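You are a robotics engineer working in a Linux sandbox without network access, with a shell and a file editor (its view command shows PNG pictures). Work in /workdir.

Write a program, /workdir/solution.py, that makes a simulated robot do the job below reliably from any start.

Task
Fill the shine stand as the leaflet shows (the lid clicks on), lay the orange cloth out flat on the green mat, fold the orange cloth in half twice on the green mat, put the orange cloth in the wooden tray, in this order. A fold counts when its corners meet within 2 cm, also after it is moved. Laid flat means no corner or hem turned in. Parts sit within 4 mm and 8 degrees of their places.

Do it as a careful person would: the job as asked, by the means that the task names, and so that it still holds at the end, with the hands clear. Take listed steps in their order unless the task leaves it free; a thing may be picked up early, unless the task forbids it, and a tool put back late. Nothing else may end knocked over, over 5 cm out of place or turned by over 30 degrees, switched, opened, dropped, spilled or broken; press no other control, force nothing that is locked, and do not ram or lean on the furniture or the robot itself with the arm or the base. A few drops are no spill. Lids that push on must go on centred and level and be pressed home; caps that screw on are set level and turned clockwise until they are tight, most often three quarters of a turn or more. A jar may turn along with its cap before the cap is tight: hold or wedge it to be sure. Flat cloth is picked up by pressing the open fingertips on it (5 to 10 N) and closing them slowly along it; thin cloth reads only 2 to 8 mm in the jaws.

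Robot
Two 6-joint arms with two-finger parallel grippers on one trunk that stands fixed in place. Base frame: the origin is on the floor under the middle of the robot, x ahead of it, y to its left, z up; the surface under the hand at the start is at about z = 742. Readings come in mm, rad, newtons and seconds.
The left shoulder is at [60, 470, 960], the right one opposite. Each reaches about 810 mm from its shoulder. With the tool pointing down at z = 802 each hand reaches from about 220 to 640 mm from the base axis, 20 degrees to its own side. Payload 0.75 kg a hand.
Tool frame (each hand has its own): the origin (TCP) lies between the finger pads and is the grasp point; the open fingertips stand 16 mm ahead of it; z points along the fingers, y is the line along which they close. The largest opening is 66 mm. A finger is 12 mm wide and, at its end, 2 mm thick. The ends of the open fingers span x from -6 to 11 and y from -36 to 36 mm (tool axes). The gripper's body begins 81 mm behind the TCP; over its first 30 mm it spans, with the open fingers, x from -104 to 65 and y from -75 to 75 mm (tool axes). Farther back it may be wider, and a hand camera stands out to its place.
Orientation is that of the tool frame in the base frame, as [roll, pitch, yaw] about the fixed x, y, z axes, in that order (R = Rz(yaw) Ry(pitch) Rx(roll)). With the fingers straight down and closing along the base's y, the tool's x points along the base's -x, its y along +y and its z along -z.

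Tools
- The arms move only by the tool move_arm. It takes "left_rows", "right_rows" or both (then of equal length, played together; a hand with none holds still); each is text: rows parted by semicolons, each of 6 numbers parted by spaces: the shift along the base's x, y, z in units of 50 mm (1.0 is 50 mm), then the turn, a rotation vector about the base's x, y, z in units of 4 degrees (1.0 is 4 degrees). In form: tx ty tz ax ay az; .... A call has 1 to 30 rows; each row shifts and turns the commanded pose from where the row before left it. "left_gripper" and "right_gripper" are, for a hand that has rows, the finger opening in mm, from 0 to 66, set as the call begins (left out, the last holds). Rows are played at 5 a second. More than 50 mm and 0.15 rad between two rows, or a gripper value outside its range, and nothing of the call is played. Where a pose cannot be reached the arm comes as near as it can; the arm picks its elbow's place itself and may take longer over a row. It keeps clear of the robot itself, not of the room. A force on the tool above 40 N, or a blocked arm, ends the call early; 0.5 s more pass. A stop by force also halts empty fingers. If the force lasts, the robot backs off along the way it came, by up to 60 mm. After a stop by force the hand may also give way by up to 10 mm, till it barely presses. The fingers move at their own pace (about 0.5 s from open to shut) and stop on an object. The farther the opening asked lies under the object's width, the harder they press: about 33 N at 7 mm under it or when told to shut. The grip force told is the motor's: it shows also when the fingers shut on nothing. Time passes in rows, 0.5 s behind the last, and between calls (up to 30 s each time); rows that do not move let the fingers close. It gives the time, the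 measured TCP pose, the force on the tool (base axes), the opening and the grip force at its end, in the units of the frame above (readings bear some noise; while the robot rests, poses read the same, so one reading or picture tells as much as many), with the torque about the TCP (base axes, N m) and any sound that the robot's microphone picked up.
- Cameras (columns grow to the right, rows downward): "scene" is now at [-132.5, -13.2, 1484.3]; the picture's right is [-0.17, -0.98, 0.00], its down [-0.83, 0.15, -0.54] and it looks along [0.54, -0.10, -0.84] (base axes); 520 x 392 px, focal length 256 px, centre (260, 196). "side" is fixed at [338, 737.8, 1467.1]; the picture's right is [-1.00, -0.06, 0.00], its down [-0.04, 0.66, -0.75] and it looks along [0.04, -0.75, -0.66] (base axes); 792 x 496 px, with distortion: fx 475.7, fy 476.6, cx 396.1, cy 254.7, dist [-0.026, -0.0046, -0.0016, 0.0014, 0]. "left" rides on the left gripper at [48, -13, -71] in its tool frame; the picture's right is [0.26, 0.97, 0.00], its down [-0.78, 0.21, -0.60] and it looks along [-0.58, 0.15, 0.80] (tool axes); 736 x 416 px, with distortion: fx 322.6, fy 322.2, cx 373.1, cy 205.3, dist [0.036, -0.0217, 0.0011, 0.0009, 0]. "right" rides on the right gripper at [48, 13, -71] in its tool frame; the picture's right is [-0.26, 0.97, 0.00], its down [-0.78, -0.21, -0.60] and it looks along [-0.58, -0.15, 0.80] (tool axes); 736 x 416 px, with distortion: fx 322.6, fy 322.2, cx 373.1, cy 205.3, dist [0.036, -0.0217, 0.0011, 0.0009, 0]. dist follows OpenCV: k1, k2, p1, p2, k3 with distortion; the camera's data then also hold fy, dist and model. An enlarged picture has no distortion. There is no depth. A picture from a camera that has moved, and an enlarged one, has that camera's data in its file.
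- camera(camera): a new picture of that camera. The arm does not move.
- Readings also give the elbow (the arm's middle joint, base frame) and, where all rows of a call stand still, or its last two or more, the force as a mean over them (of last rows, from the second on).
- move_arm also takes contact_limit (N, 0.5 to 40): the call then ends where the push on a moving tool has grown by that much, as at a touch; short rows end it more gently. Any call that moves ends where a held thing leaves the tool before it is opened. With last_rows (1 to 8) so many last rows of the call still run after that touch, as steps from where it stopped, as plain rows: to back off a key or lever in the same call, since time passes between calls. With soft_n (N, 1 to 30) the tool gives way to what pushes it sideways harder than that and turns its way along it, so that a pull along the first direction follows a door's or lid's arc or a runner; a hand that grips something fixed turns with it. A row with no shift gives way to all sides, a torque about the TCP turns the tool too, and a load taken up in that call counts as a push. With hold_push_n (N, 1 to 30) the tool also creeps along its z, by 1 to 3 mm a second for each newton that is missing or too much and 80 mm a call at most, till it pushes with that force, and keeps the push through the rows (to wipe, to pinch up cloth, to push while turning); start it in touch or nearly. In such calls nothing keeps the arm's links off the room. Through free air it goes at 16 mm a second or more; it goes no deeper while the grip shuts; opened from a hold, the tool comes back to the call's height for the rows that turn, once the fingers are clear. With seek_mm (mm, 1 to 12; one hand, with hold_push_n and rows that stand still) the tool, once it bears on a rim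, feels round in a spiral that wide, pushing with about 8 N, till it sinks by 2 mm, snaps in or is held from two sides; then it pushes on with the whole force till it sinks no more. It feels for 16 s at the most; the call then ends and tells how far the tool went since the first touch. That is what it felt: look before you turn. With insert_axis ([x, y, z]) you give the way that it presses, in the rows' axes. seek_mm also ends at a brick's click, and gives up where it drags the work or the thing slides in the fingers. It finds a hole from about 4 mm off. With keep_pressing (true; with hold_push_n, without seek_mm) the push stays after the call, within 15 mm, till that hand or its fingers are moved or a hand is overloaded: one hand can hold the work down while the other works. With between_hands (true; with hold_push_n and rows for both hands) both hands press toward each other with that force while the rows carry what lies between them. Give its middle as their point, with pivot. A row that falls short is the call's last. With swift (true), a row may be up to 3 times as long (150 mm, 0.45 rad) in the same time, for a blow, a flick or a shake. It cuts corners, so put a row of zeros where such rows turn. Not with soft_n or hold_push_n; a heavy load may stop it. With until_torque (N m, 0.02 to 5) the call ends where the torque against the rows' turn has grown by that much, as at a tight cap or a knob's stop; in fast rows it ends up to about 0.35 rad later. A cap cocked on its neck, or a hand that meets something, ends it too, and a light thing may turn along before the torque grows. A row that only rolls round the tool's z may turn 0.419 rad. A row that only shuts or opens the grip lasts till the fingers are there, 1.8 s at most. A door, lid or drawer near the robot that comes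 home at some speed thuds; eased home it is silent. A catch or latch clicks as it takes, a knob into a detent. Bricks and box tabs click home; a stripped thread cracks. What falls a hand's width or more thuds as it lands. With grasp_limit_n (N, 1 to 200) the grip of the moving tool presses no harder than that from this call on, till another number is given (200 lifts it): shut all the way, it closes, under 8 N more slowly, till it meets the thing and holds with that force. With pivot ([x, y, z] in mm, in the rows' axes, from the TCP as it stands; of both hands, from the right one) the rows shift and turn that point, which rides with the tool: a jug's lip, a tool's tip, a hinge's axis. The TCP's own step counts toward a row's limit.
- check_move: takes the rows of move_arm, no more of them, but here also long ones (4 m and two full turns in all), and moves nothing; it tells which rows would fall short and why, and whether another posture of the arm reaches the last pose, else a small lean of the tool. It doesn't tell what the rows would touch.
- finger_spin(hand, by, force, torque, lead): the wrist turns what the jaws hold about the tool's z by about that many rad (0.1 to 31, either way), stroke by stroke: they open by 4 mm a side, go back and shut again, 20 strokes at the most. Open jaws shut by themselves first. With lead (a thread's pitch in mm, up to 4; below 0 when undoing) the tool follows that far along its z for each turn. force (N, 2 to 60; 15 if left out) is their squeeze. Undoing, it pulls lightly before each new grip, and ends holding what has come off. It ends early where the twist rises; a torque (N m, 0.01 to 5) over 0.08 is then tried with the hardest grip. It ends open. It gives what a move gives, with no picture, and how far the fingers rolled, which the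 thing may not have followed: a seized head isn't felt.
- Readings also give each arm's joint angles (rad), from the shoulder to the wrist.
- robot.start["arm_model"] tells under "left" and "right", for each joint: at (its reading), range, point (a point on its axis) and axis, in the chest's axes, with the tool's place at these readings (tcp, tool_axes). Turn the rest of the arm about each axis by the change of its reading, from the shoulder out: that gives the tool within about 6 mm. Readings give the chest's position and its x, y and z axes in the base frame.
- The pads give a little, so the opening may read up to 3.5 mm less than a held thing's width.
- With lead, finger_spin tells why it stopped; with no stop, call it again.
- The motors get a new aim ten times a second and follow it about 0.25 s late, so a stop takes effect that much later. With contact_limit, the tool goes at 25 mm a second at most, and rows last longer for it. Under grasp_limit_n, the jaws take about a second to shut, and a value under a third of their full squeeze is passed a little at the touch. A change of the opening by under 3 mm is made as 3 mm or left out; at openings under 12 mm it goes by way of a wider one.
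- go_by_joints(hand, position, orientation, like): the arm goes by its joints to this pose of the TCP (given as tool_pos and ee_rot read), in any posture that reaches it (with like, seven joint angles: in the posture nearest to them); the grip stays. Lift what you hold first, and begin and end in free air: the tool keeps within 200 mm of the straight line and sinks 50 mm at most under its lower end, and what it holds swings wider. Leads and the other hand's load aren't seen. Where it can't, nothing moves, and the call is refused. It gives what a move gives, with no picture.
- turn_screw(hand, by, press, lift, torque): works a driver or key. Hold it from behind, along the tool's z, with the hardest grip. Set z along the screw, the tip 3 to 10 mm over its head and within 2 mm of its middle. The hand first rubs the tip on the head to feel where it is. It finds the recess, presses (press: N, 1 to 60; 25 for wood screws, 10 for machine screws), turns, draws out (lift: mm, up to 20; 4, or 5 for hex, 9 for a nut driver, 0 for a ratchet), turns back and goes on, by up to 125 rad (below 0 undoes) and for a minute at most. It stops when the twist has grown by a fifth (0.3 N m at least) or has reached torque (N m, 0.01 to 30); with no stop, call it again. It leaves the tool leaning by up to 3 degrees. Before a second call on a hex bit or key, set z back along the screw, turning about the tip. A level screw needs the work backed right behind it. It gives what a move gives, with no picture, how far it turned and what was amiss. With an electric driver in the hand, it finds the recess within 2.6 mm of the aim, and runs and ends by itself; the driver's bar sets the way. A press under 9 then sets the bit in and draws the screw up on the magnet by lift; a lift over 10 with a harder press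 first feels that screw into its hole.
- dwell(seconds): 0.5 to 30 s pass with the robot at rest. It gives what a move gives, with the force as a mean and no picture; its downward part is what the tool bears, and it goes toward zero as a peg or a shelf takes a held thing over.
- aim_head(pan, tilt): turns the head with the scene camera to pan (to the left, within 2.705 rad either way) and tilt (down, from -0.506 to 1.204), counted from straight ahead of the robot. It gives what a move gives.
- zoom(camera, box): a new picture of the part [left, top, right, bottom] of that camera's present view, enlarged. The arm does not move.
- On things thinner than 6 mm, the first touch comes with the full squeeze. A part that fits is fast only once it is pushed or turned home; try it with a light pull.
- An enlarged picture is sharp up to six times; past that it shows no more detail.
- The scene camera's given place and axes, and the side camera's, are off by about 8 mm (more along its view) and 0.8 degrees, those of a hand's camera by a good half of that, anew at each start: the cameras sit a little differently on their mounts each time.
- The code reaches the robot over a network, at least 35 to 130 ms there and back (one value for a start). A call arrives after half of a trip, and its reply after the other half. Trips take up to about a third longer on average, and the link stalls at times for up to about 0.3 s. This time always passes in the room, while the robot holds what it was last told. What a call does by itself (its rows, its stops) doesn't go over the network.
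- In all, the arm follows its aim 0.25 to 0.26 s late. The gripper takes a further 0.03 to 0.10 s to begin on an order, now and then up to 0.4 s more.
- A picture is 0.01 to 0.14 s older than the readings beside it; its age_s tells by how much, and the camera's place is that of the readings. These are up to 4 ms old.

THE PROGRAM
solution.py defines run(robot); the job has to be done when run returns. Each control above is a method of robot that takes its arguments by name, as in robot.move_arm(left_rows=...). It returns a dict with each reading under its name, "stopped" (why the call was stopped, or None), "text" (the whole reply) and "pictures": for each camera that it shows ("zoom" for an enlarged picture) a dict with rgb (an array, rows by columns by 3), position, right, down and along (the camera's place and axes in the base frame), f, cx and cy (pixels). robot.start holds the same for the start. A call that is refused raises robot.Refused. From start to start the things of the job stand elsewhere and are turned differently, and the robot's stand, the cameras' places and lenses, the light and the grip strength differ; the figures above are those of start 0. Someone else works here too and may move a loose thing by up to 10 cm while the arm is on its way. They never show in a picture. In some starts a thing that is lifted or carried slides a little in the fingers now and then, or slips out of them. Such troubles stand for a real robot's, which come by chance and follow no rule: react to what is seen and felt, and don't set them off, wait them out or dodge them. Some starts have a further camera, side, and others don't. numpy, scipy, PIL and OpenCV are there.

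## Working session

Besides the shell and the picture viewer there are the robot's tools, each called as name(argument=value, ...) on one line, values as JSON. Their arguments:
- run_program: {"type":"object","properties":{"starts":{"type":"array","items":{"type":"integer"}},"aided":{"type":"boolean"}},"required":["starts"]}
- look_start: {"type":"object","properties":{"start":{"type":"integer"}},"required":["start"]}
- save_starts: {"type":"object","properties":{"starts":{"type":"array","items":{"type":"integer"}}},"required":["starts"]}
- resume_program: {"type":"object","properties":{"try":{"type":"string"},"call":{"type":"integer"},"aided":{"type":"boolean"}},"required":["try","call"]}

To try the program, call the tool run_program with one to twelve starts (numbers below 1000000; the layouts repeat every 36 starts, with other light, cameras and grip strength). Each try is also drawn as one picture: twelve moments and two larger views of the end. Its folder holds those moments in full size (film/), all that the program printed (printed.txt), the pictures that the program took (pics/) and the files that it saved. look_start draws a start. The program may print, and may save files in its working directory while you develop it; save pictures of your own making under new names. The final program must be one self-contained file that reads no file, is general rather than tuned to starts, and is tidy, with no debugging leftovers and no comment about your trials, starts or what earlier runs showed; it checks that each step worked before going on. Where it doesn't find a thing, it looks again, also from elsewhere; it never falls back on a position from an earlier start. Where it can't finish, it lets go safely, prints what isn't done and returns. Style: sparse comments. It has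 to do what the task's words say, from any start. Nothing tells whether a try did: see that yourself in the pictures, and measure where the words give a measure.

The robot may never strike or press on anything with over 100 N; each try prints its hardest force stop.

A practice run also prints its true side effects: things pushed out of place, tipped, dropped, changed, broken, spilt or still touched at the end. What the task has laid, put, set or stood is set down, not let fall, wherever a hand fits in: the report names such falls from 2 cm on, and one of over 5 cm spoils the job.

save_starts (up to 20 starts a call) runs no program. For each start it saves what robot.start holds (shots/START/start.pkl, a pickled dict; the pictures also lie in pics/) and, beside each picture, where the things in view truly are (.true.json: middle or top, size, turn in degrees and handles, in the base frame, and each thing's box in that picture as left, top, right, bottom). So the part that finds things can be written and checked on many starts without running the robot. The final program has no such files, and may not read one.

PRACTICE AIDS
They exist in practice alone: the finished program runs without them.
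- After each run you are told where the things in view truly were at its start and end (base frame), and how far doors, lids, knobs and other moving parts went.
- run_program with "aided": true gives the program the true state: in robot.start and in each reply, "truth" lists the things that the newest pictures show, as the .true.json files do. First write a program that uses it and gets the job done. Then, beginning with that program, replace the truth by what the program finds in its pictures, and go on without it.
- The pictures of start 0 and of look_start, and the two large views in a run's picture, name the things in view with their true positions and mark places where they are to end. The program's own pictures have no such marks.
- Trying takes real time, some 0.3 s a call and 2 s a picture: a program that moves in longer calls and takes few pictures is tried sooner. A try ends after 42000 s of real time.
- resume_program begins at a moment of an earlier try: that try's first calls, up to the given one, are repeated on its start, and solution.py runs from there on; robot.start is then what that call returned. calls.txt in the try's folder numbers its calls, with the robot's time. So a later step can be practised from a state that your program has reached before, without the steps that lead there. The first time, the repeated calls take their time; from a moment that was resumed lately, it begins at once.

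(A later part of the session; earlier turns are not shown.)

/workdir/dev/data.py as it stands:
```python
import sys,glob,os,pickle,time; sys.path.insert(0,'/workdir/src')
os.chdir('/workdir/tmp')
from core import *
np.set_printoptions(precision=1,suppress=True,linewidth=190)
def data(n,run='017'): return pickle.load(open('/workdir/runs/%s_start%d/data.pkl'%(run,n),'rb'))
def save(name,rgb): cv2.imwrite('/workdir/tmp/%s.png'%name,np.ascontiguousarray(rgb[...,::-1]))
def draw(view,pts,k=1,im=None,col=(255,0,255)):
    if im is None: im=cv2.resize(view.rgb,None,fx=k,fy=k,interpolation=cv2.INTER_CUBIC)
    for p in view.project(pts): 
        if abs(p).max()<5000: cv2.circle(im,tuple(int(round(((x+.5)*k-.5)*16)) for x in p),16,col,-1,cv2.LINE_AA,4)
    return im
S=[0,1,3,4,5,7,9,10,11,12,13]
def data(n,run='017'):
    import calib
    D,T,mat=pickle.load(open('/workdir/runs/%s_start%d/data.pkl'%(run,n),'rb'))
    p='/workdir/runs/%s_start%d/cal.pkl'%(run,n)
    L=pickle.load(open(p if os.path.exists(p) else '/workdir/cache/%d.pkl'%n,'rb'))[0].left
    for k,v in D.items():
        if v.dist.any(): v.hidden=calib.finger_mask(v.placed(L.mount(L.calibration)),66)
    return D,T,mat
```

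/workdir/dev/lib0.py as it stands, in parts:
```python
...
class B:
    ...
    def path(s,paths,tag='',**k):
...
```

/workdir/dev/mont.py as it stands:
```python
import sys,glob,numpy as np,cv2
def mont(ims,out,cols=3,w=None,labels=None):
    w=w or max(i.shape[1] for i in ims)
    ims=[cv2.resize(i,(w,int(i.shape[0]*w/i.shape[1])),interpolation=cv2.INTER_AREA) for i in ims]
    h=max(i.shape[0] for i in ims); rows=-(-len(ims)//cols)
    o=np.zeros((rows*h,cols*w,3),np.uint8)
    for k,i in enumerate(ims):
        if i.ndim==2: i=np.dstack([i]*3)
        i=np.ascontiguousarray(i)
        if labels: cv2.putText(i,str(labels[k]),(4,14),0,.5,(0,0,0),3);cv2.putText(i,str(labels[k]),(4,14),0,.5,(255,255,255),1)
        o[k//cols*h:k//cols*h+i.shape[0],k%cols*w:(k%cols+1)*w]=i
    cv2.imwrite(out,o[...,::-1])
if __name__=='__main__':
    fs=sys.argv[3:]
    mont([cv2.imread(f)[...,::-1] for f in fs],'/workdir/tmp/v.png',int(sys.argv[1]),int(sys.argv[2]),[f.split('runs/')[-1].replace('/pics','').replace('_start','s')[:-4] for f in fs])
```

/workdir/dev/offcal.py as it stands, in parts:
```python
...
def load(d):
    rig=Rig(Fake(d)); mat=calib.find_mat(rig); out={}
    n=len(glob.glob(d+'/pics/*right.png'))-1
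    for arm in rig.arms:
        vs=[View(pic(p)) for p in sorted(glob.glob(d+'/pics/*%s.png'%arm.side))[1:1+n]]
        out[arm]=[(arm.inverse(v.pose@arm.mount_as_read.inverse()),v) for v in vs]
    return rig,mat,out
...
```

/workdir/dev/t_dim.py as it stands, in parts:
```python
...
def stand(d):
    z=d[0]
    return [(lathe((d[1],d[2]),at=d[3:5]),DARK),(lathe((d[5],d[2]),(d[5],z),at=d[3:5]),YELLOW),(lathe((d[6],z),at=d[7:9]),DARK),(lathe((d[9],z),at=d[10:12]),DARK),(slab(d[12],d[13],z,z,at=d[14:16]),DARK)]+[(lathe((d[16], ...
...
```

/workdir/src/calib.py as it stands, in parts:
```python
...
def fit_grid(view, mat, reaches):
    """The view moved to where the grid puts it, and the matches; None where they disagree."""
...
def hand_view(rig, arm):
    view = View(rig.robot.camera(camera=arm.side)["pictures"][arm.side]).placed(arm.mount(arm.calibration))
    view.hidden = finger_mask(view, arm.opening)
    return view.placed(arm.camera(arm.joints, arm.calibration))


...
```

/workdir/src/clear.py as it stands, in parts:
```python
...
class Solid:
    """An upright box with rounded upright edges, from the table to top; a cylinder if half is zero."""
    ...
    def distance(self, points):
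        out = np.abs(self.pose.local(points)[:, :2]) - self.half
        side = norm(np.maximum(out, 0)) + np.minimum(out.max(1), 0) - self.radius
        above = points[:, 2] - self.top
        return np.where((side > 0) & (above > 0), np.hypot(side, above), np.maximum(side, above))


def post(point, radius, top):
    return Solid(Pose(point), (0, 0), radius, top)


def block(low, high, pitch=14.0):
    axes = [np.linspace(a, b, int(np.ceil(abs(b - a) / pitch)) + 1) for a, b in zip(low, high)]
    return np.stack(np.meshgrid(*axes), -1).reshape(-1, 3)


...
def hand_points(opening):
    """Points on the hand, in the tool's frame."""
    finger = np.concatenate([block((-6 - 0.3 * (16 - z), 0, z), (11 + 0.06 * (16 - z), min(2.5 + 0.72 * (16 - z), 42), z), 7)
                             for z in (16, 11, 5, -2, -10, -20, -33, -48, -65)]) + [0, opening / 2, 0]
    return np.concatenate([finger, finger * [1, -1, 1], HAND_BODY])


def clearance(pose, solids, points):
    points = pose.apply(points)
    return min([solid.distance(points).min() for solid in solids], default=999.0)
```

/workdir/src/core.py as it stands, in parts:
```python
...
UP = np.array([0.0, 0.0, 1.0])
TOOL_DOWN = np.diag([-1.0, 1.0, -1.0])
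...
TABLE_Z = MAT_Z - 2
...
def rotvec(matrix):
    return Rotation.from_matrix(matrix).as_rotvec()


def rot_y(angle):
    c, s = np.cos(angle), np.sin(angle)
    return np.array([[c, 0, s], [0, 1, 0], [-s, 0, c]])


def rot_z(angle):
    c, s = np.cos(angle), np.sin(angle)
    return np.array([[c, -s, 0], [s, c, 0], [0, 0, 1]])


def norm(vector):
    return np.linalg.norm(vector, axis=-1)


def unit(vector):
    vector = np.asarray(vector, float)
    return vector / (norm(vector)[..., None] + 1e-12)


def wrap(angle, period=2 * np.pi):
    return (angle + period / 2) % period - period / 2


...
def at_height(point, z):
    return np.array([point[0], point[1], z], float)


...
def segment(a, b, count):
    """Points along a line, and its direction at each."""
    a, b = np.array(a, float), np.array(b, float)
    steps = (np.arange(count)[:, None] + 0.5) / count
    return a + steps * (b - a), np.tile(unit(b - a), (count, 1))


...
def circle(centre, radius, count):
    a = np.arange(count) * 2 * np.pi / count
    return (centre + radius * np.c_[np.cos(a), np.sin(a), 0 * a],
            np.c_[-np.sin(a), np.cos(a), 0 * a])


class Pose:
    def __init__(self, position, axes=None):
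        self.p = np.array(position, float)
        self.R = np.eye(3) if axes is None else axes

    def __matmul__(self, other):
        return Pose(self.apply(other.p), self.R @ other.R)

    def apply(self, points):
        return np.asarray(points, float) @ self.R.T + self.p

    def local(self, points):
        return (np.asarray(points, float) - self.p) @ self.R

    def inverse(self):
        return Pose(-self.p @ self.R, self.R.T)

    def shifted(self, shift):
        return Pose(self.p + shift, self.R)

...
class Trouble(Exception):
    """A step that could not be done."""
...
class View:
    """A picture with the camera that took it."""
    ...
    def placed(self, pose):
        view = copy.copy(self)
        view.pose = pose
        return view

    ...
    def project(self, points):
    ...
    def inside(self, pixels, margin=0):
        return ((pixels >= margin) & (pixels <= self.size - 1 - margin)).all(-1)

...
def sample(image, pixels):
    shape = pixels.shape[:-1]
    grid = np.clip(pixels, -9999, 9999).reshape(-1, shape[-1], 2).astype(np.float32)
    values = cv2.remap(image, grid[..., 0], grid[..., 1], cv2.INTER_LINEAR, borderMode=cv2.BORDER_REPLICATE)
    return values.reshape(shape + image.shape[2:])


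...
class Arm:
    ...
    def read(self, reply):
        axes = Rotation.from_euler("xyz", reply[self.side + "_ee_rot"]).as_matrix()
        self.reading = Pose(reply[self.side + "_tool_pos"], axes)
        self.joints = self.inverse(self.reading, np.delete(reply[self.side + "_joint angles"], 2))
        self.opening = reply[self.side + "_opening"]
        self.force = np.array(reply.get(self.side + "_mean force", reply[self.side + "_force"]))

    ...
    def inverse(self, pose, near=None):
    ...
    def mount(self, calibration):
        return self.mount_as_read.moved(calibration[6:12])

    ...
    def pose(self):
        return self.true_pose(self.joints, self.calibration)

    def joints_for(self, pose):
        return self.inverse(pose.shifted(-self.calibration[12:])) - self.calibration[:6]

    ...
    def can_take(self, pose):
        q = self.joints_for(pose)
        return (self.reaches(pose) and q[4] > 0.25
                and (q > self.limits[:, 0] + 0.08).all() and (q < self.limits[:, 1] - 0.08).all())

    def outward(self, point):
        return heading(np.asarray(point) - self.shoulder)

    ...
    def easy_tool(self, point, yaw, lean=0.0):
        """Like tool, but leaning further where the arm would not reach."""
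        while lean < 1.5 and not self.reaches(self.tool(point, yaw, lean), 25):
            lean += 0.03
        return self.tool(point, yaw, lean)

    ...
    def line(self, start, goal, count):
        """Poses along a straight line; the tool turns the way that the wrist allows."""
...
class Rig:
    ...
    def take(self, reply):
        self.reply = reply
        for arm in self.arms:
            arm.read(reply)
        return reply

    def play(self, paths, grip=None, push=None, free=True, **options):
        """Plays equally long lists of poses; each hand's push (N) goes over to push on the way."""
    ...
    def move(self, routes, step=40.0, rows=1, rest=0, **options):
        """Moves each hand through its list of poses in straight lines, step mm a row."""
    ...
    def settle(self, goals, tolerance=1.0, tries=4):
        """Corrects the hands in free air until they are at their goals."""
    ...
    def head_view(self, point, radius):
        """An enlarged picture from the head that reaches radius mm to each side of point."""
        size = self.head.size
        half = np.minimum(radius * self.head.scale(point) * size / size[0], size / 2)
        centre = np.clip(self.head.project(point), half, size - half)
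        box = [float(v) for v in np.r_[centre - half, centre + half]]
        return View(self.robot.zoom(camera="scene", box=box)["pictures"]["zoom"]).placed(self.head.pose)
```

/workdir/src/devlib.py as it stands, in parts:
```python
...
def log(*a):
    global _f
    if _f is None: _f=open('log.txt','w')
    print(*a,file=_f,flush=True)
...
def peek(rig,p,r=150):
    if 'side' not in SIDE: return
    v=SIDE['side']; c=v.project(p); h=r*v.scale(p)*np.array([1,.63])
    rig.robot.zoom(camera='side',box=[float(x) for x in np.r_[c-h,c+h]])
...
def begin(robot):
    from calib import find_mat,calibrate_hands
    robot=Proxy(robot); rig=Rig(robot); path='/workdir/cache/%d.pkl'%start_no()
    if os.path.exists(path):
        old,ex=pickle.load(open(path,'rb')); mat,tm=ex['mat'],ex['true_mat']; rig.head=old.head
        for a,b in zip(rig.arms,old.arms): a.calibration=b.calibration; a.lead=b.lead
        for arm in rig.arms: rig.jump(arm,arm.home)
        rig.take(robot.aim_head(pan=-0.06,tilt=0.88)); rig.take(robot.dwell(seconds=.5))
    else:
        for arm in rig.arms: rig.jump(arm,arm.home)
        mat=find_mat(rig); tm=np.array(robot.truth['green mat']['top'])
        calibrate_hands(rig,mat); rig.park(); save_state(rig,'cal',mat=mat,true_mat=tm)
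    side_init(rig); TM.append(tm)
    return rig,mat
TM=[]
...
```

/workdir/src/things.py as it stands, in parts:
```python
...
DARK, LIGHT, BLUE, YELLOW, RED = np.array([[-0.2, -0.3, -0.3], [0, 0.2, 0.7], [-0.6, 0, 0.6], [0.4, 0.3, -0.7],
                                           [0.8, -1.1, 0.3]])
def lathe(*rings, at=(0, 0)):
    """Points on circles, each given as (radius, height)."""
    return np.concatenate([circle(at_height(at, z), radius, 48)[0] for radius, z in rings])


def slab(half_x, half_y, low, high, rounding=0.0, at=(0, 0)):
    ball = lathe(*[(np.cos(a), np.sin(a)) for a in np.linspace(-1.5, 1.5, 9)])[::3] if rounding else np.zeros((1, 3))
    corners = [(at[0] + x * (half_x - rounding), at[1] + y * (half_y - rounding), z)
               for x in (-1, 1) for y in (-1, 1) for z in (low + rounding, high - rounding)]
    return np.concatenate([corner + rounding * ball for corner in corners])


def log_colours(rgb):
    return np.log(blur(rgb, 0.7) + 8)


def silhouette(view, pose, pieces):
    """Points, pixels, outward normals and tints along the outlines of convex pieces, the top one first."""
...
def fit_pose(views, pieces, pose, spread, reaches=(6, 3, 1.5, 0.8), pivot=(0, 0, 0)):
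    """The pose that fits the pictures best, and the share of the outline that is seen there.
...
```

View /workdir/tmp/v.png

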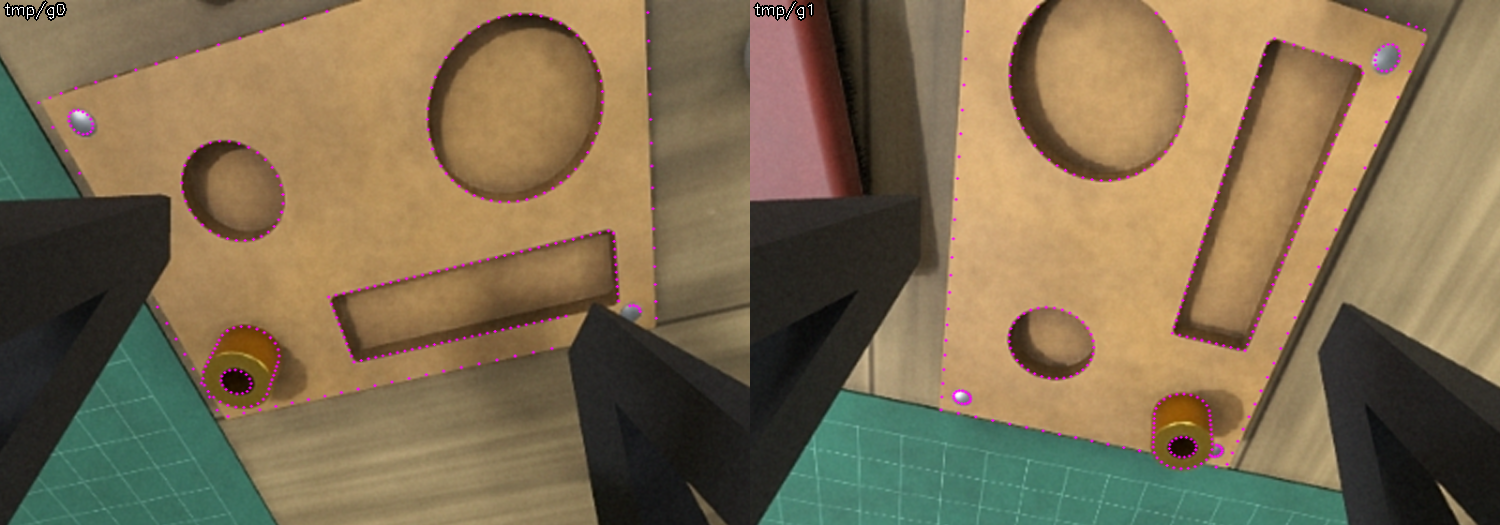

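```bash
cd /workdir
cat > dev/t_col.py <<'E'
from data import *
from things import *
np.set_printoptions(precision=2)
P={'small wax tin':lathe((8,29),(17,29)),'blue tin lid':lathe((8,10),(15,10)),'white lotion bottle':lathe((4,70),(6,70)),'dauber':lathe((4,108),(9,108)),'red shine brush':lathe((4,30),(10,30)),'white':lathe((14,50)),'stand':lathe((8,18)),'mat':lathe((8,2)),'blue':lathe((6,5)),'tray':lathe((30,5),(80,5))}
for cam in (['head','tray'],['h0','h1']):
  R={k:[] for k in P}; R['wood']=[]
  for n in S:
    D,T,mat=data(n); T['white']=T['white lotion bottle']; T['stand']={'p':mat.apply([0,315,0])}; T['mat']={'p':mat.apply([0,205,0])}; T['blue']={'p':mat.apply([20,525,0])}; T['tray']={'p':mat.apply([-30,-350,0])}
    for c in cam:
        v=D[c]; L=log_colours(v.rgb); F=np.dstack([L[...,0]-L[...,1],L[...,1]-L[...,2],L[...,1]])
        w=(F[...,0]>.02)&(F[...,0]<.3)&(F[...,1]>.2)&(F[...,1]<.6)&(v.hidden==0); wood=np.median(F[w],0); R['wood'].append(wood)
        for k in P:
            px=v.project(P[k]+at_height(T[k]['p'],740)); px=px[v.inside(px)&(sample(v.hidden,px[None])[0]==0)]
            if len(px)>.8*len(P[k]): R[k].append(np.median(sample(F,px[None])[0],0)-wood)
  print(cam)
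  for k,r in R.items():
    if r: print('  %-20s'%k,len(r),np.min(r,0),np.median(r,0),np.max(r,0))
E
cd dev; python3 t_col.py
```

```text
['head', 'tray']
  small wax tin        11 [ 0.04 -0.19 -0.92] [ 0.08 -0.17 -0.8 ] [ 0.09 -0.16 -0.75]
  blue tin lid         11 [-0.6  -0.94 -0.89] [-0.57 -0.92 -0.55] [-0.49 -0.86 -0.54]
  white lotion bottle  11 [-0.16 -0.35 -1.01] [-0.15 -0.33 -0.93] [-0.14 -0.32 -0.88]
  dauber               11 [-0.03 -0.23 -0.68] [-0.02 -0.22 -0.61] [-0.02 -0.21 -0.56]
  red shine brush      11 [ 0.57 -0.18 -0.75] [ 0.59 -0.17 -0.71] [ 0.6  -0.16 -0.65]
  white                11 [-0.15 -0.31  0.36] [-0.13 -0.28  0.44] [-0.13 -0.26  0.48]
  stand                11 [0.11 0.15 0.01] [0.11 0.15 0.06] [0.13 0.16 0.11]
  mat                  11 [-0.66 -0.14 -0.15] [-0.65 -0.14 -0.11] [-0.64 -0.12 -0.05]
  blue                 11 [-0.46 -0.68 -0.28] [-0.45 -0.67 -0.25] [-0.44 -0.64 -0.19]
  tray                 11 [-0.06 -0.26 -0.88] [ 0.19 -0.01 -0.48] [ 0.21  0.01 -0.26]
  wood                 22 [0.13 0.29 4.64] [0.15 0.35 4.86] [0.18 0.4  5.15]
['h0', 'h1']
  small wax tin        7 [-0.11 -0.31 -1.14] [ 0.03 -0.2  -0.68] [ 0.08 -0.16  0.44]
  blue tin lid         13 [-0.56 -0.9  -0.94] [-0.49 -0.85 -0.48] [-0.04 -0.22  0.17]
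  white lotion bottle  17 [-0.15 -0.35 -1.19] [-0.13 -0.31 -0.79] [-0.13 -0.27  0.3 ]
  dauber               21 [-0.04 -0.24 -1.1 ] [-0.02 -0.21 -0.67] [ 0.   -0.16 -0.21]
  red shine brush      14 [ 0.38 -0.23 -0.76] [ 0.49 -0.2  -0.58] [ 0.58 -0.15 -0.39]
  white                15 [-0.14 -0.29  0.05] [-0.12 -0.27  0.35] [-0.11 -0.22  0.43]
  stand                20 [0.09 0.13 0.  ] [0.11 0.14 0.06] [0.12 0.18 0.19]
  mat                  15 [-0.65 -0.13 -0.18] [-0.63 -0.12 -0.11] [-0.55 -0.09 -0.05]
  blue                 15 [-0.45 -0.67 -0.79] [-0.44 -0.63 -0.56] [-0.29 -0.54 -0.14]
  tray                 1 [ 0.2   0.02 -0.4 ] [ 0.2   0.02 -0.4 ] [ 0.2   0.02 -0.4 ]
  wood                 22 [0.11 0.25 4.9 ] [0.13 0.32 5.03] [0.18 0.36 5.17]
```

```bash
cd /workdir && cat >> src/things.py <<'E'


def box_distance(points, half, radius):
    """Signed distance in the plane from a rectangle that is grown by radius."""
    out = np.abs(points[..., :2]) - half
    return norm(np.maximum(out, 0)) + np.minimum(out.max(-1), 0) - radius


def shades(view):
    """Red over green, green over blue and brightness, each against the table's wood."""
    logs = log_colours(view.rgb)
    image = np.dstack([logs[..., :2] - logs[..., 1:], logs[..., 1]])
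    wood = (np.abs(image[..., :2] - [0.16, 0.4]) < [0.14, 0.2]).all(2) & (view.hidden == 0)
    return image - np.float32(np.median(image[wood], 0) if wood.mean() > 0.05 else [0.15, 0.35, 4.9])


class Patch:
    """A level cut through a thing, and its shade with the leeway of that."""

    def __init__(self, z, half, radius, shade, leeway):
        self.z, self.half, self.radius, self.shade, self.leeway = z, half, radius, shade, leeway

    def scores(self, view, image, grid, yaws):
        pixels = view.project(grid + self.z * UP)
        like = np.exp(-0.5 * norm((image - self.shade) / self.leeway) ** 2) * (view.hidden == 0)
        plan = sample(like, pixels) * view.inside(pixels)
        size = int(norm(self.half) + self.radius + 10) // 2
        window = 2.0 * np.stack(np.mgrid[-size:size + 1, -size:size + 1], -1)
        scores = []
        for yaw in yaws:
            distance = box_distance(window @ rot_z(yaw)[:2, :2], self.half, self.radius)
            inside, border = distance < 0, (distance > 3) & (distance < 10)
            scores.append(cv2.filter2D(plan, -1, inside / inside.sum() - 0.7 * border / border.sum()))
        return np.maximum(scores, 0)


class Kind:
    """What a thing looks like; its own frame lies in the middle of its foot."""

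    def __init__(self, name, half, radius, height, pieces, patches, period=0):
        self.name, self.half, self.radius, self.height = name, np.array(half, float), radius, height
        self.pieces, self.patches, self.period = pieces, patches, np.radians(period)

    def refine(self, views, pose):
        return fit_pose(views, self.pieces, pose, [6, 6, 0, 0, 0, 0.08 if self.period else 0])

    def search(self, view, centre, half, foot=TABLE_Z):
        """The likeliest pose of the thing, standing within half of centre, and its support."""
        grid = np.stack(np.mgrid[-half[0]:half[0]:2.0, -half[1]:half[1]:2.0, 0:1], -1)[:, :, 0] + at_height(centre, foot)
        yaws = np.radians(np.arange(0, 180, 6)) if self.period else [0.0]
        image = shades(view)
        scores = np.prod([patch.scores(view, image, grid, yaws) for patch in self.patches], 0) ** (1 / len(self.patches))
        top = scores.max(0)
        cells = np.argwhere((top == ndimage.maximum_filter(top, 11)) & (top > max(0.15, 0.5 * top.max())))
        fits = [self.refine([view], Pose(grid[i, j], rot_z(yaws[scores[:, i, j].argmax()] + turn)))
                for i, j in sorted(cells, key=lambda cell: -top[tuple(cell)])[:4]
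                for turn in ((0, np.pi) if self.period > 4 else (0,))]
        return max(fits, key=lambda fit: fit[1], default=(None, 0.0))


TIN = Kind("wax tin", (0, 0), 26, 29,
           [(lathe((22.8, 29)), DARK), (lathe((24.6, 29)), LIGHT)],
           [Patch(29, (0, 0), 22, (0.07, -0.18, -0.8), (0.08, 0.07, 0.35))])
LID = Kind("tin lid", (0, 0), 27, 10,
           [(lathe((18.5, 10)), BLUE), (lathe((21.3, 10)), YELLOW), (lathe((27, 9), (27, 5)), BLUE)],
           [Patch(9, (0, 0), 26, (-0.56, -0.92, -0.6), (0.2, 0.2, 0.35))])
BRUSH = Kind("brush", (52, 14), 3, 30,
             [(slab(54.2, 16.3, 13, 30.5, 4), RED)],
             [Patch(24, (51, 13), 3, (0.56, -0.18, -0.65), (0.2, 0.14, 0.5))], period=180)
BOTTLE = Kind("bottle", (0, 0), 16, 70,
              [(lathe((9.6, 69.7), (9.6, 56.3)), DARK), (lathe((9.6, 56.3), (16, 48.3), (16, 31)), LIGHT),
               (lathe((16, 31), (16, 22.5)), DARK), (lathe((16, 22.5), (16, 0)), BLUE)],
              [Patch(64, (0, 0), 10, (-0.14, -0.32, -1.1), (0.1, 0.12, 0.6)),
               Patch(28, (0, 0), 13, (-0.13, -0.27, 0.3), (0.08, 0.1, 0.35))])
DAUBER = Kind("dauber", (0, 0), 13, 106,
              [(lathe((12.8, 104.3), (11, 88.3)), DARK), (lathe((11.4, 88.3), (11.4, 80)), YELLOW),
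               (lathe((5.5, 80), (5.5, 24)), YELLOW)],
              [Patch(98, (0, 0), 13, (-0.02, -0.22, -0.9), (0.08, 0.09, 0.55)),
               Patch(12, (18, 18), 1, (-0.33, -0.42, -0.5), (0.12, 0.12, 0.5))])

STAND_TOP, BUSH_TOP = 18.0, 38.0
TIN_POCKET, BOTTLE_POCKET, SLOT, BUSH = (-24.4, 50.1), (-24.4, -45.0), (35.6, 25.0), (35.5, -66.3)
STAND = Kind("shine stand", (65, 90), 0, STAND_TOP,
             [(lathe((5.6, BUSH_TOP), at=BUSH), DARK), (lathe((12, BUSH_TOP), (12, STAND_TOP), at=BUSH), YELLOW),
              (lathe((26.9, STAND_TOP), at=TIN_POCKET), DARK), (lathe((16.8, STAND_TOP), at=BOTTLE_POCKET), DARK),
              (slab(15.1, 52.1, STAND_TOP, STAND_TOP, at=SLOT), DARK)]
             + [(lathe((3.6, STAND_TOP), (2.5, STAND_TOP + 1), at=(56.3 * x, 81.2 * y)), BLUE)
                for x in (-1, 1) for y in (-1, 1)] + [(slab(65, 90, 0, STAND_TOP), YELLOW)],
             [Patch(14, (65, 90), 0, (0.12, 0.16, 0), (0.06, 0.08, 0.5))], period=360)
TRAY = Kind("wooden tray", (128, 114), 0, 26,
            [(slab(128, 114, 0, 26), 0.5 * DARK + RED)],
            [Patch(16, (128, 114), 0, (0.2, 0, -0.6), (0.1, 0.12, 0.45))], period=180)
E
cat > dev/t_s.py <<'E'
from data import *
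from things import *
K={'small wax tin':TIN,'blue tin lid':LID,'white lotion bottle':BOTTLE,'dauber':DAUBER,'red shine brush':BRUSH,'stand':STAND,'tray':TRAY}
for cam in ('head','h0'):
 for name,k in K.items():
  out=[]; t=time.time()
  if cam!='head' and k is TRAY: continue
  for n in S:
    D,T,mat=data(n); T['stand']={'p':mat.apply([25.5,325,0])}; T['tray']={'p':mat.apply([-30,-350,0])}
    if k is TRAY: p,s=k.search(D['tray'],mat.apply([0,-380,0]),(220,200))
    else: p,s=k.search(D[cam],mat.apply([-60,350,0]),(240,260),744 if k is DAUBER else 740)
    out.append('--' if p is None else '%.1f/%.2f'%(norm((p.p-T[name]['p'])[:2]),s))
  print(cam,'%-12s'%k.name,*out,'%.1fs'%((time.time()-t)/11))
E
cd dev; python3 t_s.py
```

```text
head wax tin      2.8/0.86 0.5/0.96 0.6/0.81 0.5/0.49 0.6/0.89 0.8/0.95 0.7/0.91 0.7/0.84 1.1/0.87 0.3/0.92 0.5/0.94 0.1s
head tin lid      5.3/0.62 0.8/0.95 0.3/1.00 0.6/1.00 1.3/0.95 0.6/0.99 0.7/1.00 0.3/1.00 0.6/1.00 0.7/0.91 0.5/1.00 0.1s
head bottle       3.2/0.98 0.3/0.94 0.1/0.90 0.4/0.99 0.6/1.00 0.6/0.98 0.7/0.91 0.2/0.98 0.5/0.99 0.3/0.99 0.3/0.99 0.1s
head dauber       4.1/0.85 0.2/0.83 0.1/0.80 0.6/0.72 0.1/0.86 0.1/0.87 0.1/0.87 0.2/0.81 0.1/0.83 0.2/0.88 0.1/0.86 0.1s
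head brush        3.3/1.00 0.6/1.00 0.5/1.00 0.1/1.00 0.7/1.00 0.7/1.00 0.4/0.99 0.3/1.00 0.4/1.00 0.4/1.00 0.0/1.00 0.2s
head shine stand  4.8/0.90 0.2/0.86 0.3/0.89 0.2/0.86 0.1/0.88 0.2/0.90 0.1/0.91 0.3/0.91 0.3/0.87 0.1/0.86 0.1/0.88 0.4s
head wooden tray  4.0/0.48 12.6/0.46 12.9/0.53 12.7/0.58 1.8/0.49 12.8/0.57 12.9/0.53 13.0/0.62 16.4/0.48 12.4/0.46 1.7/0.49 0.3s
h0 wax tin      0.2/0.67 245.0/0.28 216.8/0.28 0.6/0.49 241.6/0.30 139.6/0.30 202.1/0.28 232.0/0.24 232.6/0.28 162.4/0.23 121.3/0.23 0.1s
h0 tin lid      133.0/0.17 0.7/1.00 0.6/1.00 0.8/1.00 0.9/0.98 -- 0.3/1.00 0.8/1.00 0.7/1.00 0.1/1.00 0.8/1.00 0.1s
h0 bottle       0.7/0.94 0.2/0.98 0.2/0.89 0.4/1.00 0.2/1.00 108.2/0.13 1.3/0.94 0.2/0.98 0.7/0.97 0.4/0.91 0.8/0.98 0.1s
h0 dauber       0.4/0.86 0.7/0.91 0.2/0.92 0.3/0.80 0.6/0.92 12.0/0.65 0.4/0.95 0.6/0.90 0.4/0.92 0.5/0.83 0.7/0.94 0.1s
h0 brush        -- -- 1.1/1.00 1.3/1.00 31.8/0.00 -- 12.9/0.71 1.1/1.00 0.9/1.00 1.0/1.00 29.0/0.41 0.2s
h0 shine stand  0.1/0.83 1.0/0.81 0.6/0.85 0.7/0.81 2.0/0.81 276.1/0.05 0.8/0.83 1.1/0.82 0.6/0.81 1.0/0.92 1.2/0.84 0.4s
```

```bash
cd /workdir/dev; python3 -c "
from data import *
from things import *
for i,n in enumerate((1,5,12)):
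    D,T,mat=data(n); v=D['tray']; p,s=TRAY.search(v,mat.apply([0,-380,0]),(220,200)); print(mat.local(p.p),p.yaw*57.3,T.get('wooden tray'))
    save('g%d'%i,draw(v,p.apply(silhouette(v,p,TRAY.pieces)[0])))
"; cd ..; python3 dev/mont.py 3 520 tmp/g[0-2].png
```

```text
[ -17.6 -347.6   -2. ] 89.94001782573984 {'name': 'wooden tray', 'centre': [415.0, -450.0, 753.0], 'size': [228.0, 256.0, 26.0], 'yaw': -90.0, 'tilt': 0, 'foot_top_z': [740.0, 766.0], 'p': array([ 380.7, -442.9,  753. ])}
[ -28.5 -351.1   -2. ] 0.28295670676881596 {'name': 'wooden tray', 'centre': [515.0, -500.0, 753.0], 'size': [228.0, 256.0, 26.0], 'yaw': -90.0, 'tilt': 0, 'foot_top_z': [740.0, 766.0], 'p': array([ 531.2, -514.1,  753. ])}
[ -17.8 -347.8   -2. ] 89.78556783606355 None
```

View /workdir/tmp/v.png

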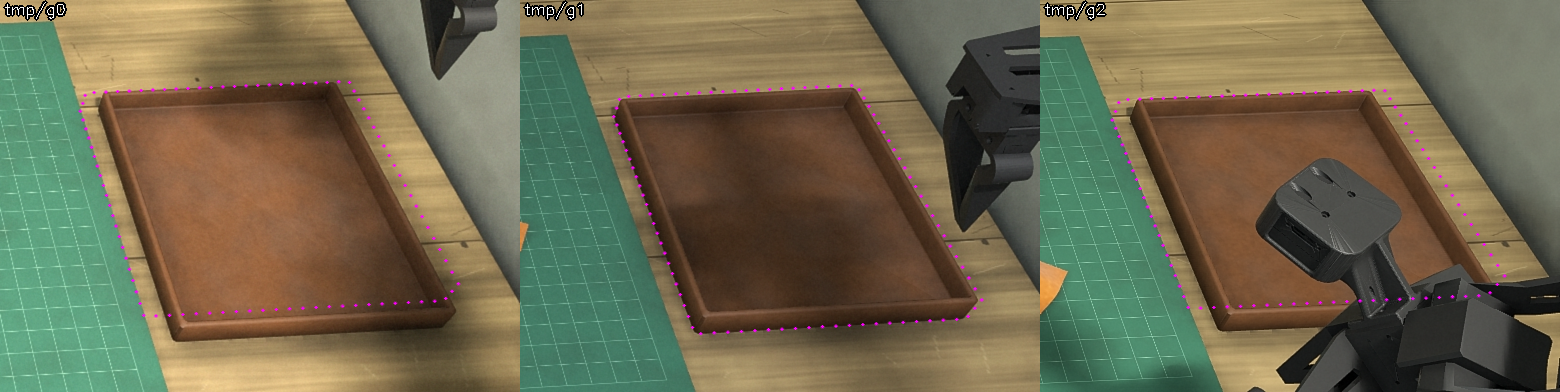

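```bash
cd /workdir && python3 - <<'E'
s=open('src/things.py').read()
s=s.replace("for turn in ((0, np.pi) if self.period > 4 else (0,))]","for turn in np.arange(0, max(self.period - 0.1, 0.1), np.pi / 2)]")
s=s.replace("[(slab(128, 114, 0, 26), 0.5 * DARK + RED)]","[(slab(127, 113, 0, 25.5, 2), 0.5 * DARK + RED)]")
a=s.index('def box_distance'); b=s.index('def shades'); bd=s[a:b]; s=s[:a]+s[b:]
open('src/things.py','w').write(s)
c=open('src/core.py').read(); c=c.replace('class Pose:',bd+'class Pose:'); open('src/core.py','w').write(c)
c=open('src/clear.py').read()
c=c.replace('''        out = np.abs(self.pose.local(points)[:, :2]) - self.half
        side = norm(np.maximum(out, 0)) + np.minimum(out.max(1), 0) - self.radius
''','''        side = box_distance(self.pose.local(points), self.half, self.radius)
'''); open('src/clear.py','w').write(c)
E
cd dev; python3 t_s.py | grep tray; python3 - <<'E'
from data import *
from things import *
# robot base plate: front edge seen from head and side in start pictures
for n in (1,7):
    st=pickle.load(open('/workdir/shots/%d/start.pkl'%n,'rb'))
    ims=[]
    for i,c in enumerate(('scene','side')):
        v=View(st['pictures'][c]); k=1.5 if c=='scene' else 1; im=None
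        for (x,z),col in (((150,880),(255,0,0)),((165,850),(0,255,0)),((180,820),(0,128,255))):
            im=draw(v,segment((x,-600,z),(x,600,z),50)[0],k,im,col)
        save('g%d'%i,im)
    break
E
cd ..; python3 dev/mont.py 2 780 tmp/g[0-1].png
```

```text
head wooden tray  5.6/0.99 16.7/0.70 0.6/0.78 0.1/1.00 0.3/1.00 0.5/0.98 0.4/0.97 0.6/0.69 18.0/0.68 0.8/0.80 0.5/0.96 0.3s
```

View /workdir/tmp/v.png

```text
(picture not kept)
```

```bash
cd /workdir && python3 - <<'E'
s=open('src/things.py').read()
s=s.replace('''        return fit_pose(views, self.pieces, pose, [6, 6, 0, 0, 0, 0.08 if self.period else 0])''','''        reaches = (24, 12, 6, 3, 1.5, 0.8)[0 if self.half.min() > 100 else 2:]
        return fit_pose(views, self.pieces, pose, [6, 6, 0, 0, 0, 0.08 if self.period else 0], reaches)''')
open('src/things.py','w').write(s)
E
cat > src/fill.py <<'E'
from devlib import *
from calib import *
from things import *
from clear import *

# ---------------------------------------------------------------- filling the stand

POCKET_DEPTH = 10.0
HOLDER_TOP = 28.0
PAD = np.array([2.5, 0.0, 10.0])
ROBOT_BASE = Solid(Pose([-140, 0, 0]), (300, 700), 0, 860)


class Part:
    """A loose part: where the fingertips take it, and its seat and the rim round that on the stand."""

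    def __init__(self, kind, width, tip_z, spot, seat_z, rim_z, foot=TABLE_Z):
        self.kind, self.width, self.tip_z, self.foot = kind, width, tip_z, foot
        self.seat, self.depth = at_height(spot, seat_z), rim_z - seat_z
        self.pose = None
        half = kind.half + kind.radius
        self.points = (block(np.r_[-half, 0], np.r_[half, kind.height], 10) if kind.period
                       else lathe((kind.radius, 0), (kind.radius, kind.height))[::3])

    @property
    def solid(self):
        return Solid(self.pose, self.kind.half, self.kind.radius, self.pose.p[2] + self.kind.height)

    def grip(self, yaw, tilt):
        """The tool's pose in the part's frame."""
        axes = rot_z(yaw) @ rot_y(-tilt) @ TOOL_DOWN
        return Pose(UP * (self.tip_z + 6 * np.cos(tilt) + 6 * abs(np.sin(tilt))) - axes @ PAD, axes)


class Filling:
    def __init__(self, rig, mat):
        self.rig, self.mat, self.arm = rig, mat, rig.left
        floor = STAND_TOP - POCKET_DEPTH
        self.tin = Part(TIN, 52, 13, TIN_POCKET, floor, STAND_TOP)
        self.lid = Part(LID, 54, 2, TIN_POCKET, floor + 21, floor + 29)
        self.brush = Part(BRUSH, 33, 15, SLOT, floor, STAND_TOP)
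        self.bottle = Part(BOTTLE, 32, 28, BOTTLE_POCKET, floor, STAND_TOP)
        self.dauber = Part(DAUBER, 25, 82, BUSH, STAND_TOP, BUSH_TOP, foot=TABLE_Z + 4)
        self.parts = [self.tin, self.lid, self.brush, self.bottle, self.dauber]
        self.area = mat.apply([-40, 340, 0]), (260, 280)
        self.stand = self.holder = None

    def solids(self, but):
        fixed = [ROBOT_BASE, Solid(self.stand, STAND.half, 0, TABLE_Z + STAND_TOP),
                 post(self.stand.apply(at_height(BUSH, 0)), 12, TABLE_Z + BUSH_TOP), self.holder]
        return fixed + [part.solid for part in self.parts if part is not but]

    def look(self, point, yaw, distance=190.0):
        """A picture from the hand with point in the clear space beyond the fingertips."""
        arm = self.arm
        pose = arm.easy_tool(point + distance * UP, yaw)
        for _ in range(4):
            camera = pose @ arm.mount(arm.calibration)
            pose = arm.easy_tool(pose.p + point - camera.apply(distance * unit([0, -0.25, 1])), yaw)
            pose = arm.easy_tool(at_height(pose.p, max(pose.p[2], TABLE_Z + 145)), yaw)
        self.rig.move({arm: [pose]}, grip=66, rest=3)
        return hand_view(self.rig, arm)

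    def survey(self, parts):
        view = self.rig.head_view(self.area[0] + 20 * UP, 330)
        for part in parts:
            pose, support = part.kind.search(view, *self.area, part.foot)
            if support > 0.4:
                part.pose = pose
        return view

    def find_stand(self):
        self.stand, support = STAND.search(self.survey(self.parts), *self.area)
        self.holder = Solid(Pose(self.dauber.pose.p, self.mat.R), (20, 20), 0, TABLE_Z + HOLDER_TOP + 2)
        out = self.arm.outward(self.stand.p)
        views = [self.look(self.stand.p + STAND_TOP * UP, out + turn) for turn in (0.6, -0.9)]
        head = self.stand  # DEV
        self.stand, support = STAND.refine(views, self.stand)
        log('stand', support, self.mat.local(self.stand.p), self.stand.p - head.p, [(STAND.refine([v], self.stand)[0].p - self.stand.p) for v in views])  # DEV

    def goal(self, part):
        if part is self.lid:
            return Pose(self.tin.pose.p + 21 * UP)
        return self.stand @ Pose(part.seat, rot_z(np.pi / 2))

    def plan(self, part):
        """The grip, the opening and the part's pose in its seat that leave the hand most room."""
        arm, goal, solids = self.arm, self.goal(part), self.solids(part)
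        turns = np.radians(np.arange(0, 360, 180 if part.kind.period else 15))
        opening = min(66, part.width + 14)
        wide, narrow = hand_points(opening), hand_points(min(66, part.width + 8))

        def merit(tool, points, others):
            if not (arm.can_take(tool) and arm.can_take(tool.shifted(45 * UP))):
                return -np.inf
            q = arm.joints_for(tool)
            return min(clearance(tool, others, points), 12) - 0.5 * q[5] ** 2 - 2 * q[3] ** 2

        best = (-np.inf,)
        for tilt in np.radians([0, 8, -8, 16, -16, 22, -22, 28, -28, 34, -34, 40, -40, 48, 56]):
            taking = np.array([merit(part.pose @ part.grip(turn, tilt), wide, solids) for turn in turns])
            setting = np.array([merit(goal @ part.grip(turn, tilt), narrow, solids[:1] + solids[2:]) for turn in turns])
            score = min(taking.max(), setting.max()) + 0.2 * (taking.max() + setting.max()) - 8 * abs(tilt)
            if score > best[0]:
                best = score, tilt, turns[taking.argmax()], turns[setting.argmax()]
        if best[0] == -np.inf:
            raise Trouble("the %s is out of reach" % part.kind.name)
        _, tilt, first, second = best
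        log('plan', part.kind.name, round(best[0], 1), np.degrees([tilt, wrap(part.pose.yaw + first), wrap(goal.yaw + second)]))  # DEV
        return part.grip(first, tilt), opening, goal @ Pose(np.zeros(3), rot_z(second - first))

    def travel(self, goal, points, solids, **options):
        """Goes to goal at the lowest height at which points, in the tool's frame, pass over everything."""
        arm = self.arm
        for z in np.arange(max(arm.aim.p[2], goal.p[2]), TABLE_Z + 300, 8):
            ends = [Pose(at_height(pose.p, z), pose.R) for pose in (arm.aim, goal)]
            if min(clearance(pose, solids, points) for pose in arm.line(*ends, 24)) > 9:
                break
        return self.rig.move({arm: ends + [goal]}, step=30, **options)

    def in_hand(self, part, grip):
        """Where the tool is on the held part, as the hand's camera sees it."""
        view = hand_view(self.rig, self.arm)
        pieces = [(grip.local(points), tint) for points, tint in part.kind.pieces]
        slip, support = fit_pose([view.placed(self.arm.mount(self.arm.calibration))], pieces, Pose(np.zeros(3)),
                                 [3, 0.5, 2, 0.005, 0.06, 0.005], pivot=PAD)
        log('  in hand', round(support, 2), slip.apply(PAD) - PAD, np.degrees(rotvec(slip.R)), 'stand', STAND.refine([view], self.stand)[0].p - self.stand.p)  # DEV
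        keep(part.kind.name + ' held', view, self.arm.pose, grip, slip)  # DEV
        return grip @ slip.inverse()

    def fit(self, part):
        rig, arm = self.rig, self.arm
        self.survey(self.parts[self.parts.index(part):])
        grip, opening, goal = self.plan(part)
        solids = self.solids(part)
        rise = (part.kind.height - part.tip_z + 14) * UP
        self.travel((part.pose @ grip).shifted(rise), hand_points(66), solids, grip=66, rest=3)
        view = hand_view(rig, arm)
        pose, support = part.kind.refine([view], part.pose)
        log('  near', round(support, 2), pose.p - part.pose.p, ptruth(rig, self.mat, part.kind, pose))  # DEV
        keep(part.kind.name + ' near', view, pose)  # DEV
        if support > 0.4:
            part.pose = pose
        tool = part.pose @ grip
        rig.move({arm: [tool.shifted(rise - 8 * UP)]}, grip=opening)
        rig.settle({arm: tool.shifted(rise - 9 * UP)}, 1.5, 2)
        rig.move({arm: [tool]}, step=10, rest=1)
        st(rig, '  down', arm)  # DEV
        rig.move({arm: [tool]}, grip=0, grasp_limit_n=25, free=False)
        st(rig, '  shut', arm)  # DEV
        grip = part.pose.inverse() @ arm.pose
        grip = grip.shifted(-grip.R[:, 1] * (grip.p @ grip.R[:, 1]))
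        rig.move({arm: [tool.shifted((36 if part is self.dauber else 12) * UP)]}, step=8, free=False)
        points = np.r_[hand_points(part.width), grip.local(part.points)]
        self.travel((goal @ grip).shifted((part.depth + 12) * UP), points, solids, rest=3)
        grip = self.in_hand(part, grip)
        log('  truth', ptruth(rig, self.mat, part.kind, arm.pose @ grip.inverse()))  # DEV
        tool = goal @ grip
        rig.move({arm: [tool.shifted((part.depth + 4) * UP)]}, step=5, rest=1)
        rig.settle({arm: tool.shifted((part.depth + 3) * UP)}, 0.7, 4)
        st(rig, '  over', arm)  # DEV
        rig.move({arm: [tool.shifted((part.depth - 3) * UP)]}, step=2, rest=1, free=False)
        st(rig, '  rim', arm)  # DEV
        for radius in (1.5, 2.5, 3.5, 5):
            if arm.pose.p[2] < tool.p[2] + part.depth - 2:
                break
            level = tool.shifted((part.depth - 3) * UP)
            rig.play({arm: [level.shifted(point) for point in circle(np.zeros(3), radius, 8)[0]] + [level]}, push=-2 * UP)
            st(rig, '  stir', arm)  # DEV
        rig.move({arm: [tool]}, step=3, rest=1, push=-3 * UP)
        st(rig, '  seated', arm)  # DEV
        if part is self.lid:
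            for force in (10, 20, 28):
                rig.move({arm: [tool]}, rows=3, push=-force * UP)
                st(rig, '  pressed', arm)  # DEV
            rig.move({arm: [tool]}, rows=3, push=-2 * UP)
        peek(rig, goal.p + 25 * UP, 90)  # DEV
        rig.move({arm: [arm.pose]}, grip=min(66, part.width + 8), rows=2, free=False)
        rig.move({arm: [arm.aim.shifted(rise)]}, step=12, rest=3, free=False)
        view = hand_view(rig, arm)
        part.pose, support = part.kind.refine([view], goal)
        log('  placed', round(support, 2), part.pose.p - goal.p, ptruth(rig, self.mat, part.kind, goal))  # DEV
        keep(part.kind.name + ' placed', view, goal)  # DEV
        rig.move({arm: [arm.aim.shifted(30 * UP), arm.easy_tool(at_height(arm.aim.p, max(arm.aim.p[2] + 30, TABLE_Z + 160)), arm.aim.yaw), arm.home]})
E
cat >> src/devlib.py <<'E'
NAMES={'wax tin':'small wax tin','tin lid':'blue tin lid','bottle':'white lotion bottle','dauber':'dauber','brush':'red shine brush'}
def ptruth(rig,mat,kind,pose):
    t=rig.robot.truth.get(NAMES[kind.name])
    if not t or not TM: return ''
    return 'true-est',(mat.apply(np.array(t['centre'])-TM[0])-pose.apply([0,0,kind.height/2])).round(1).tolist(),'tilt',t['tilt']
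KEPT=[]
def keep(name,*a):
    KEPT.append(name); pickle.dump(a,open('k%02d %s.pkl'%(len(KEPT),name),'wb'))
E
python3 - <<'E'
s=open('/workdir/src/devlib.py').read()
s=s.replace("rig.take(robot.dwell(seconds=.5))\n","rig.take(robot.dwell(seconds=.5))\n        from calib import fit_grid\n        rig.head=rig.head.placed(fit_grid(rig.head_view(mat.p-[25,0,0],310),mat,(8,4,2))[0].pose)\n")
open('/workdir/src/devlib.py','w').write(s)
E
cat > solution.py <<'E'
import sys; sys.path.insert(0,'/workdir/src')
from fill import *
def run(robot):
    rig,mat=begin(robot); f=Filling(rig,mat); f.find_stand()
    for p in f.parts: f.fit(p)
    peek(rig,f.stand.p+30*UP,170)
E
```

```text
(no output)
```

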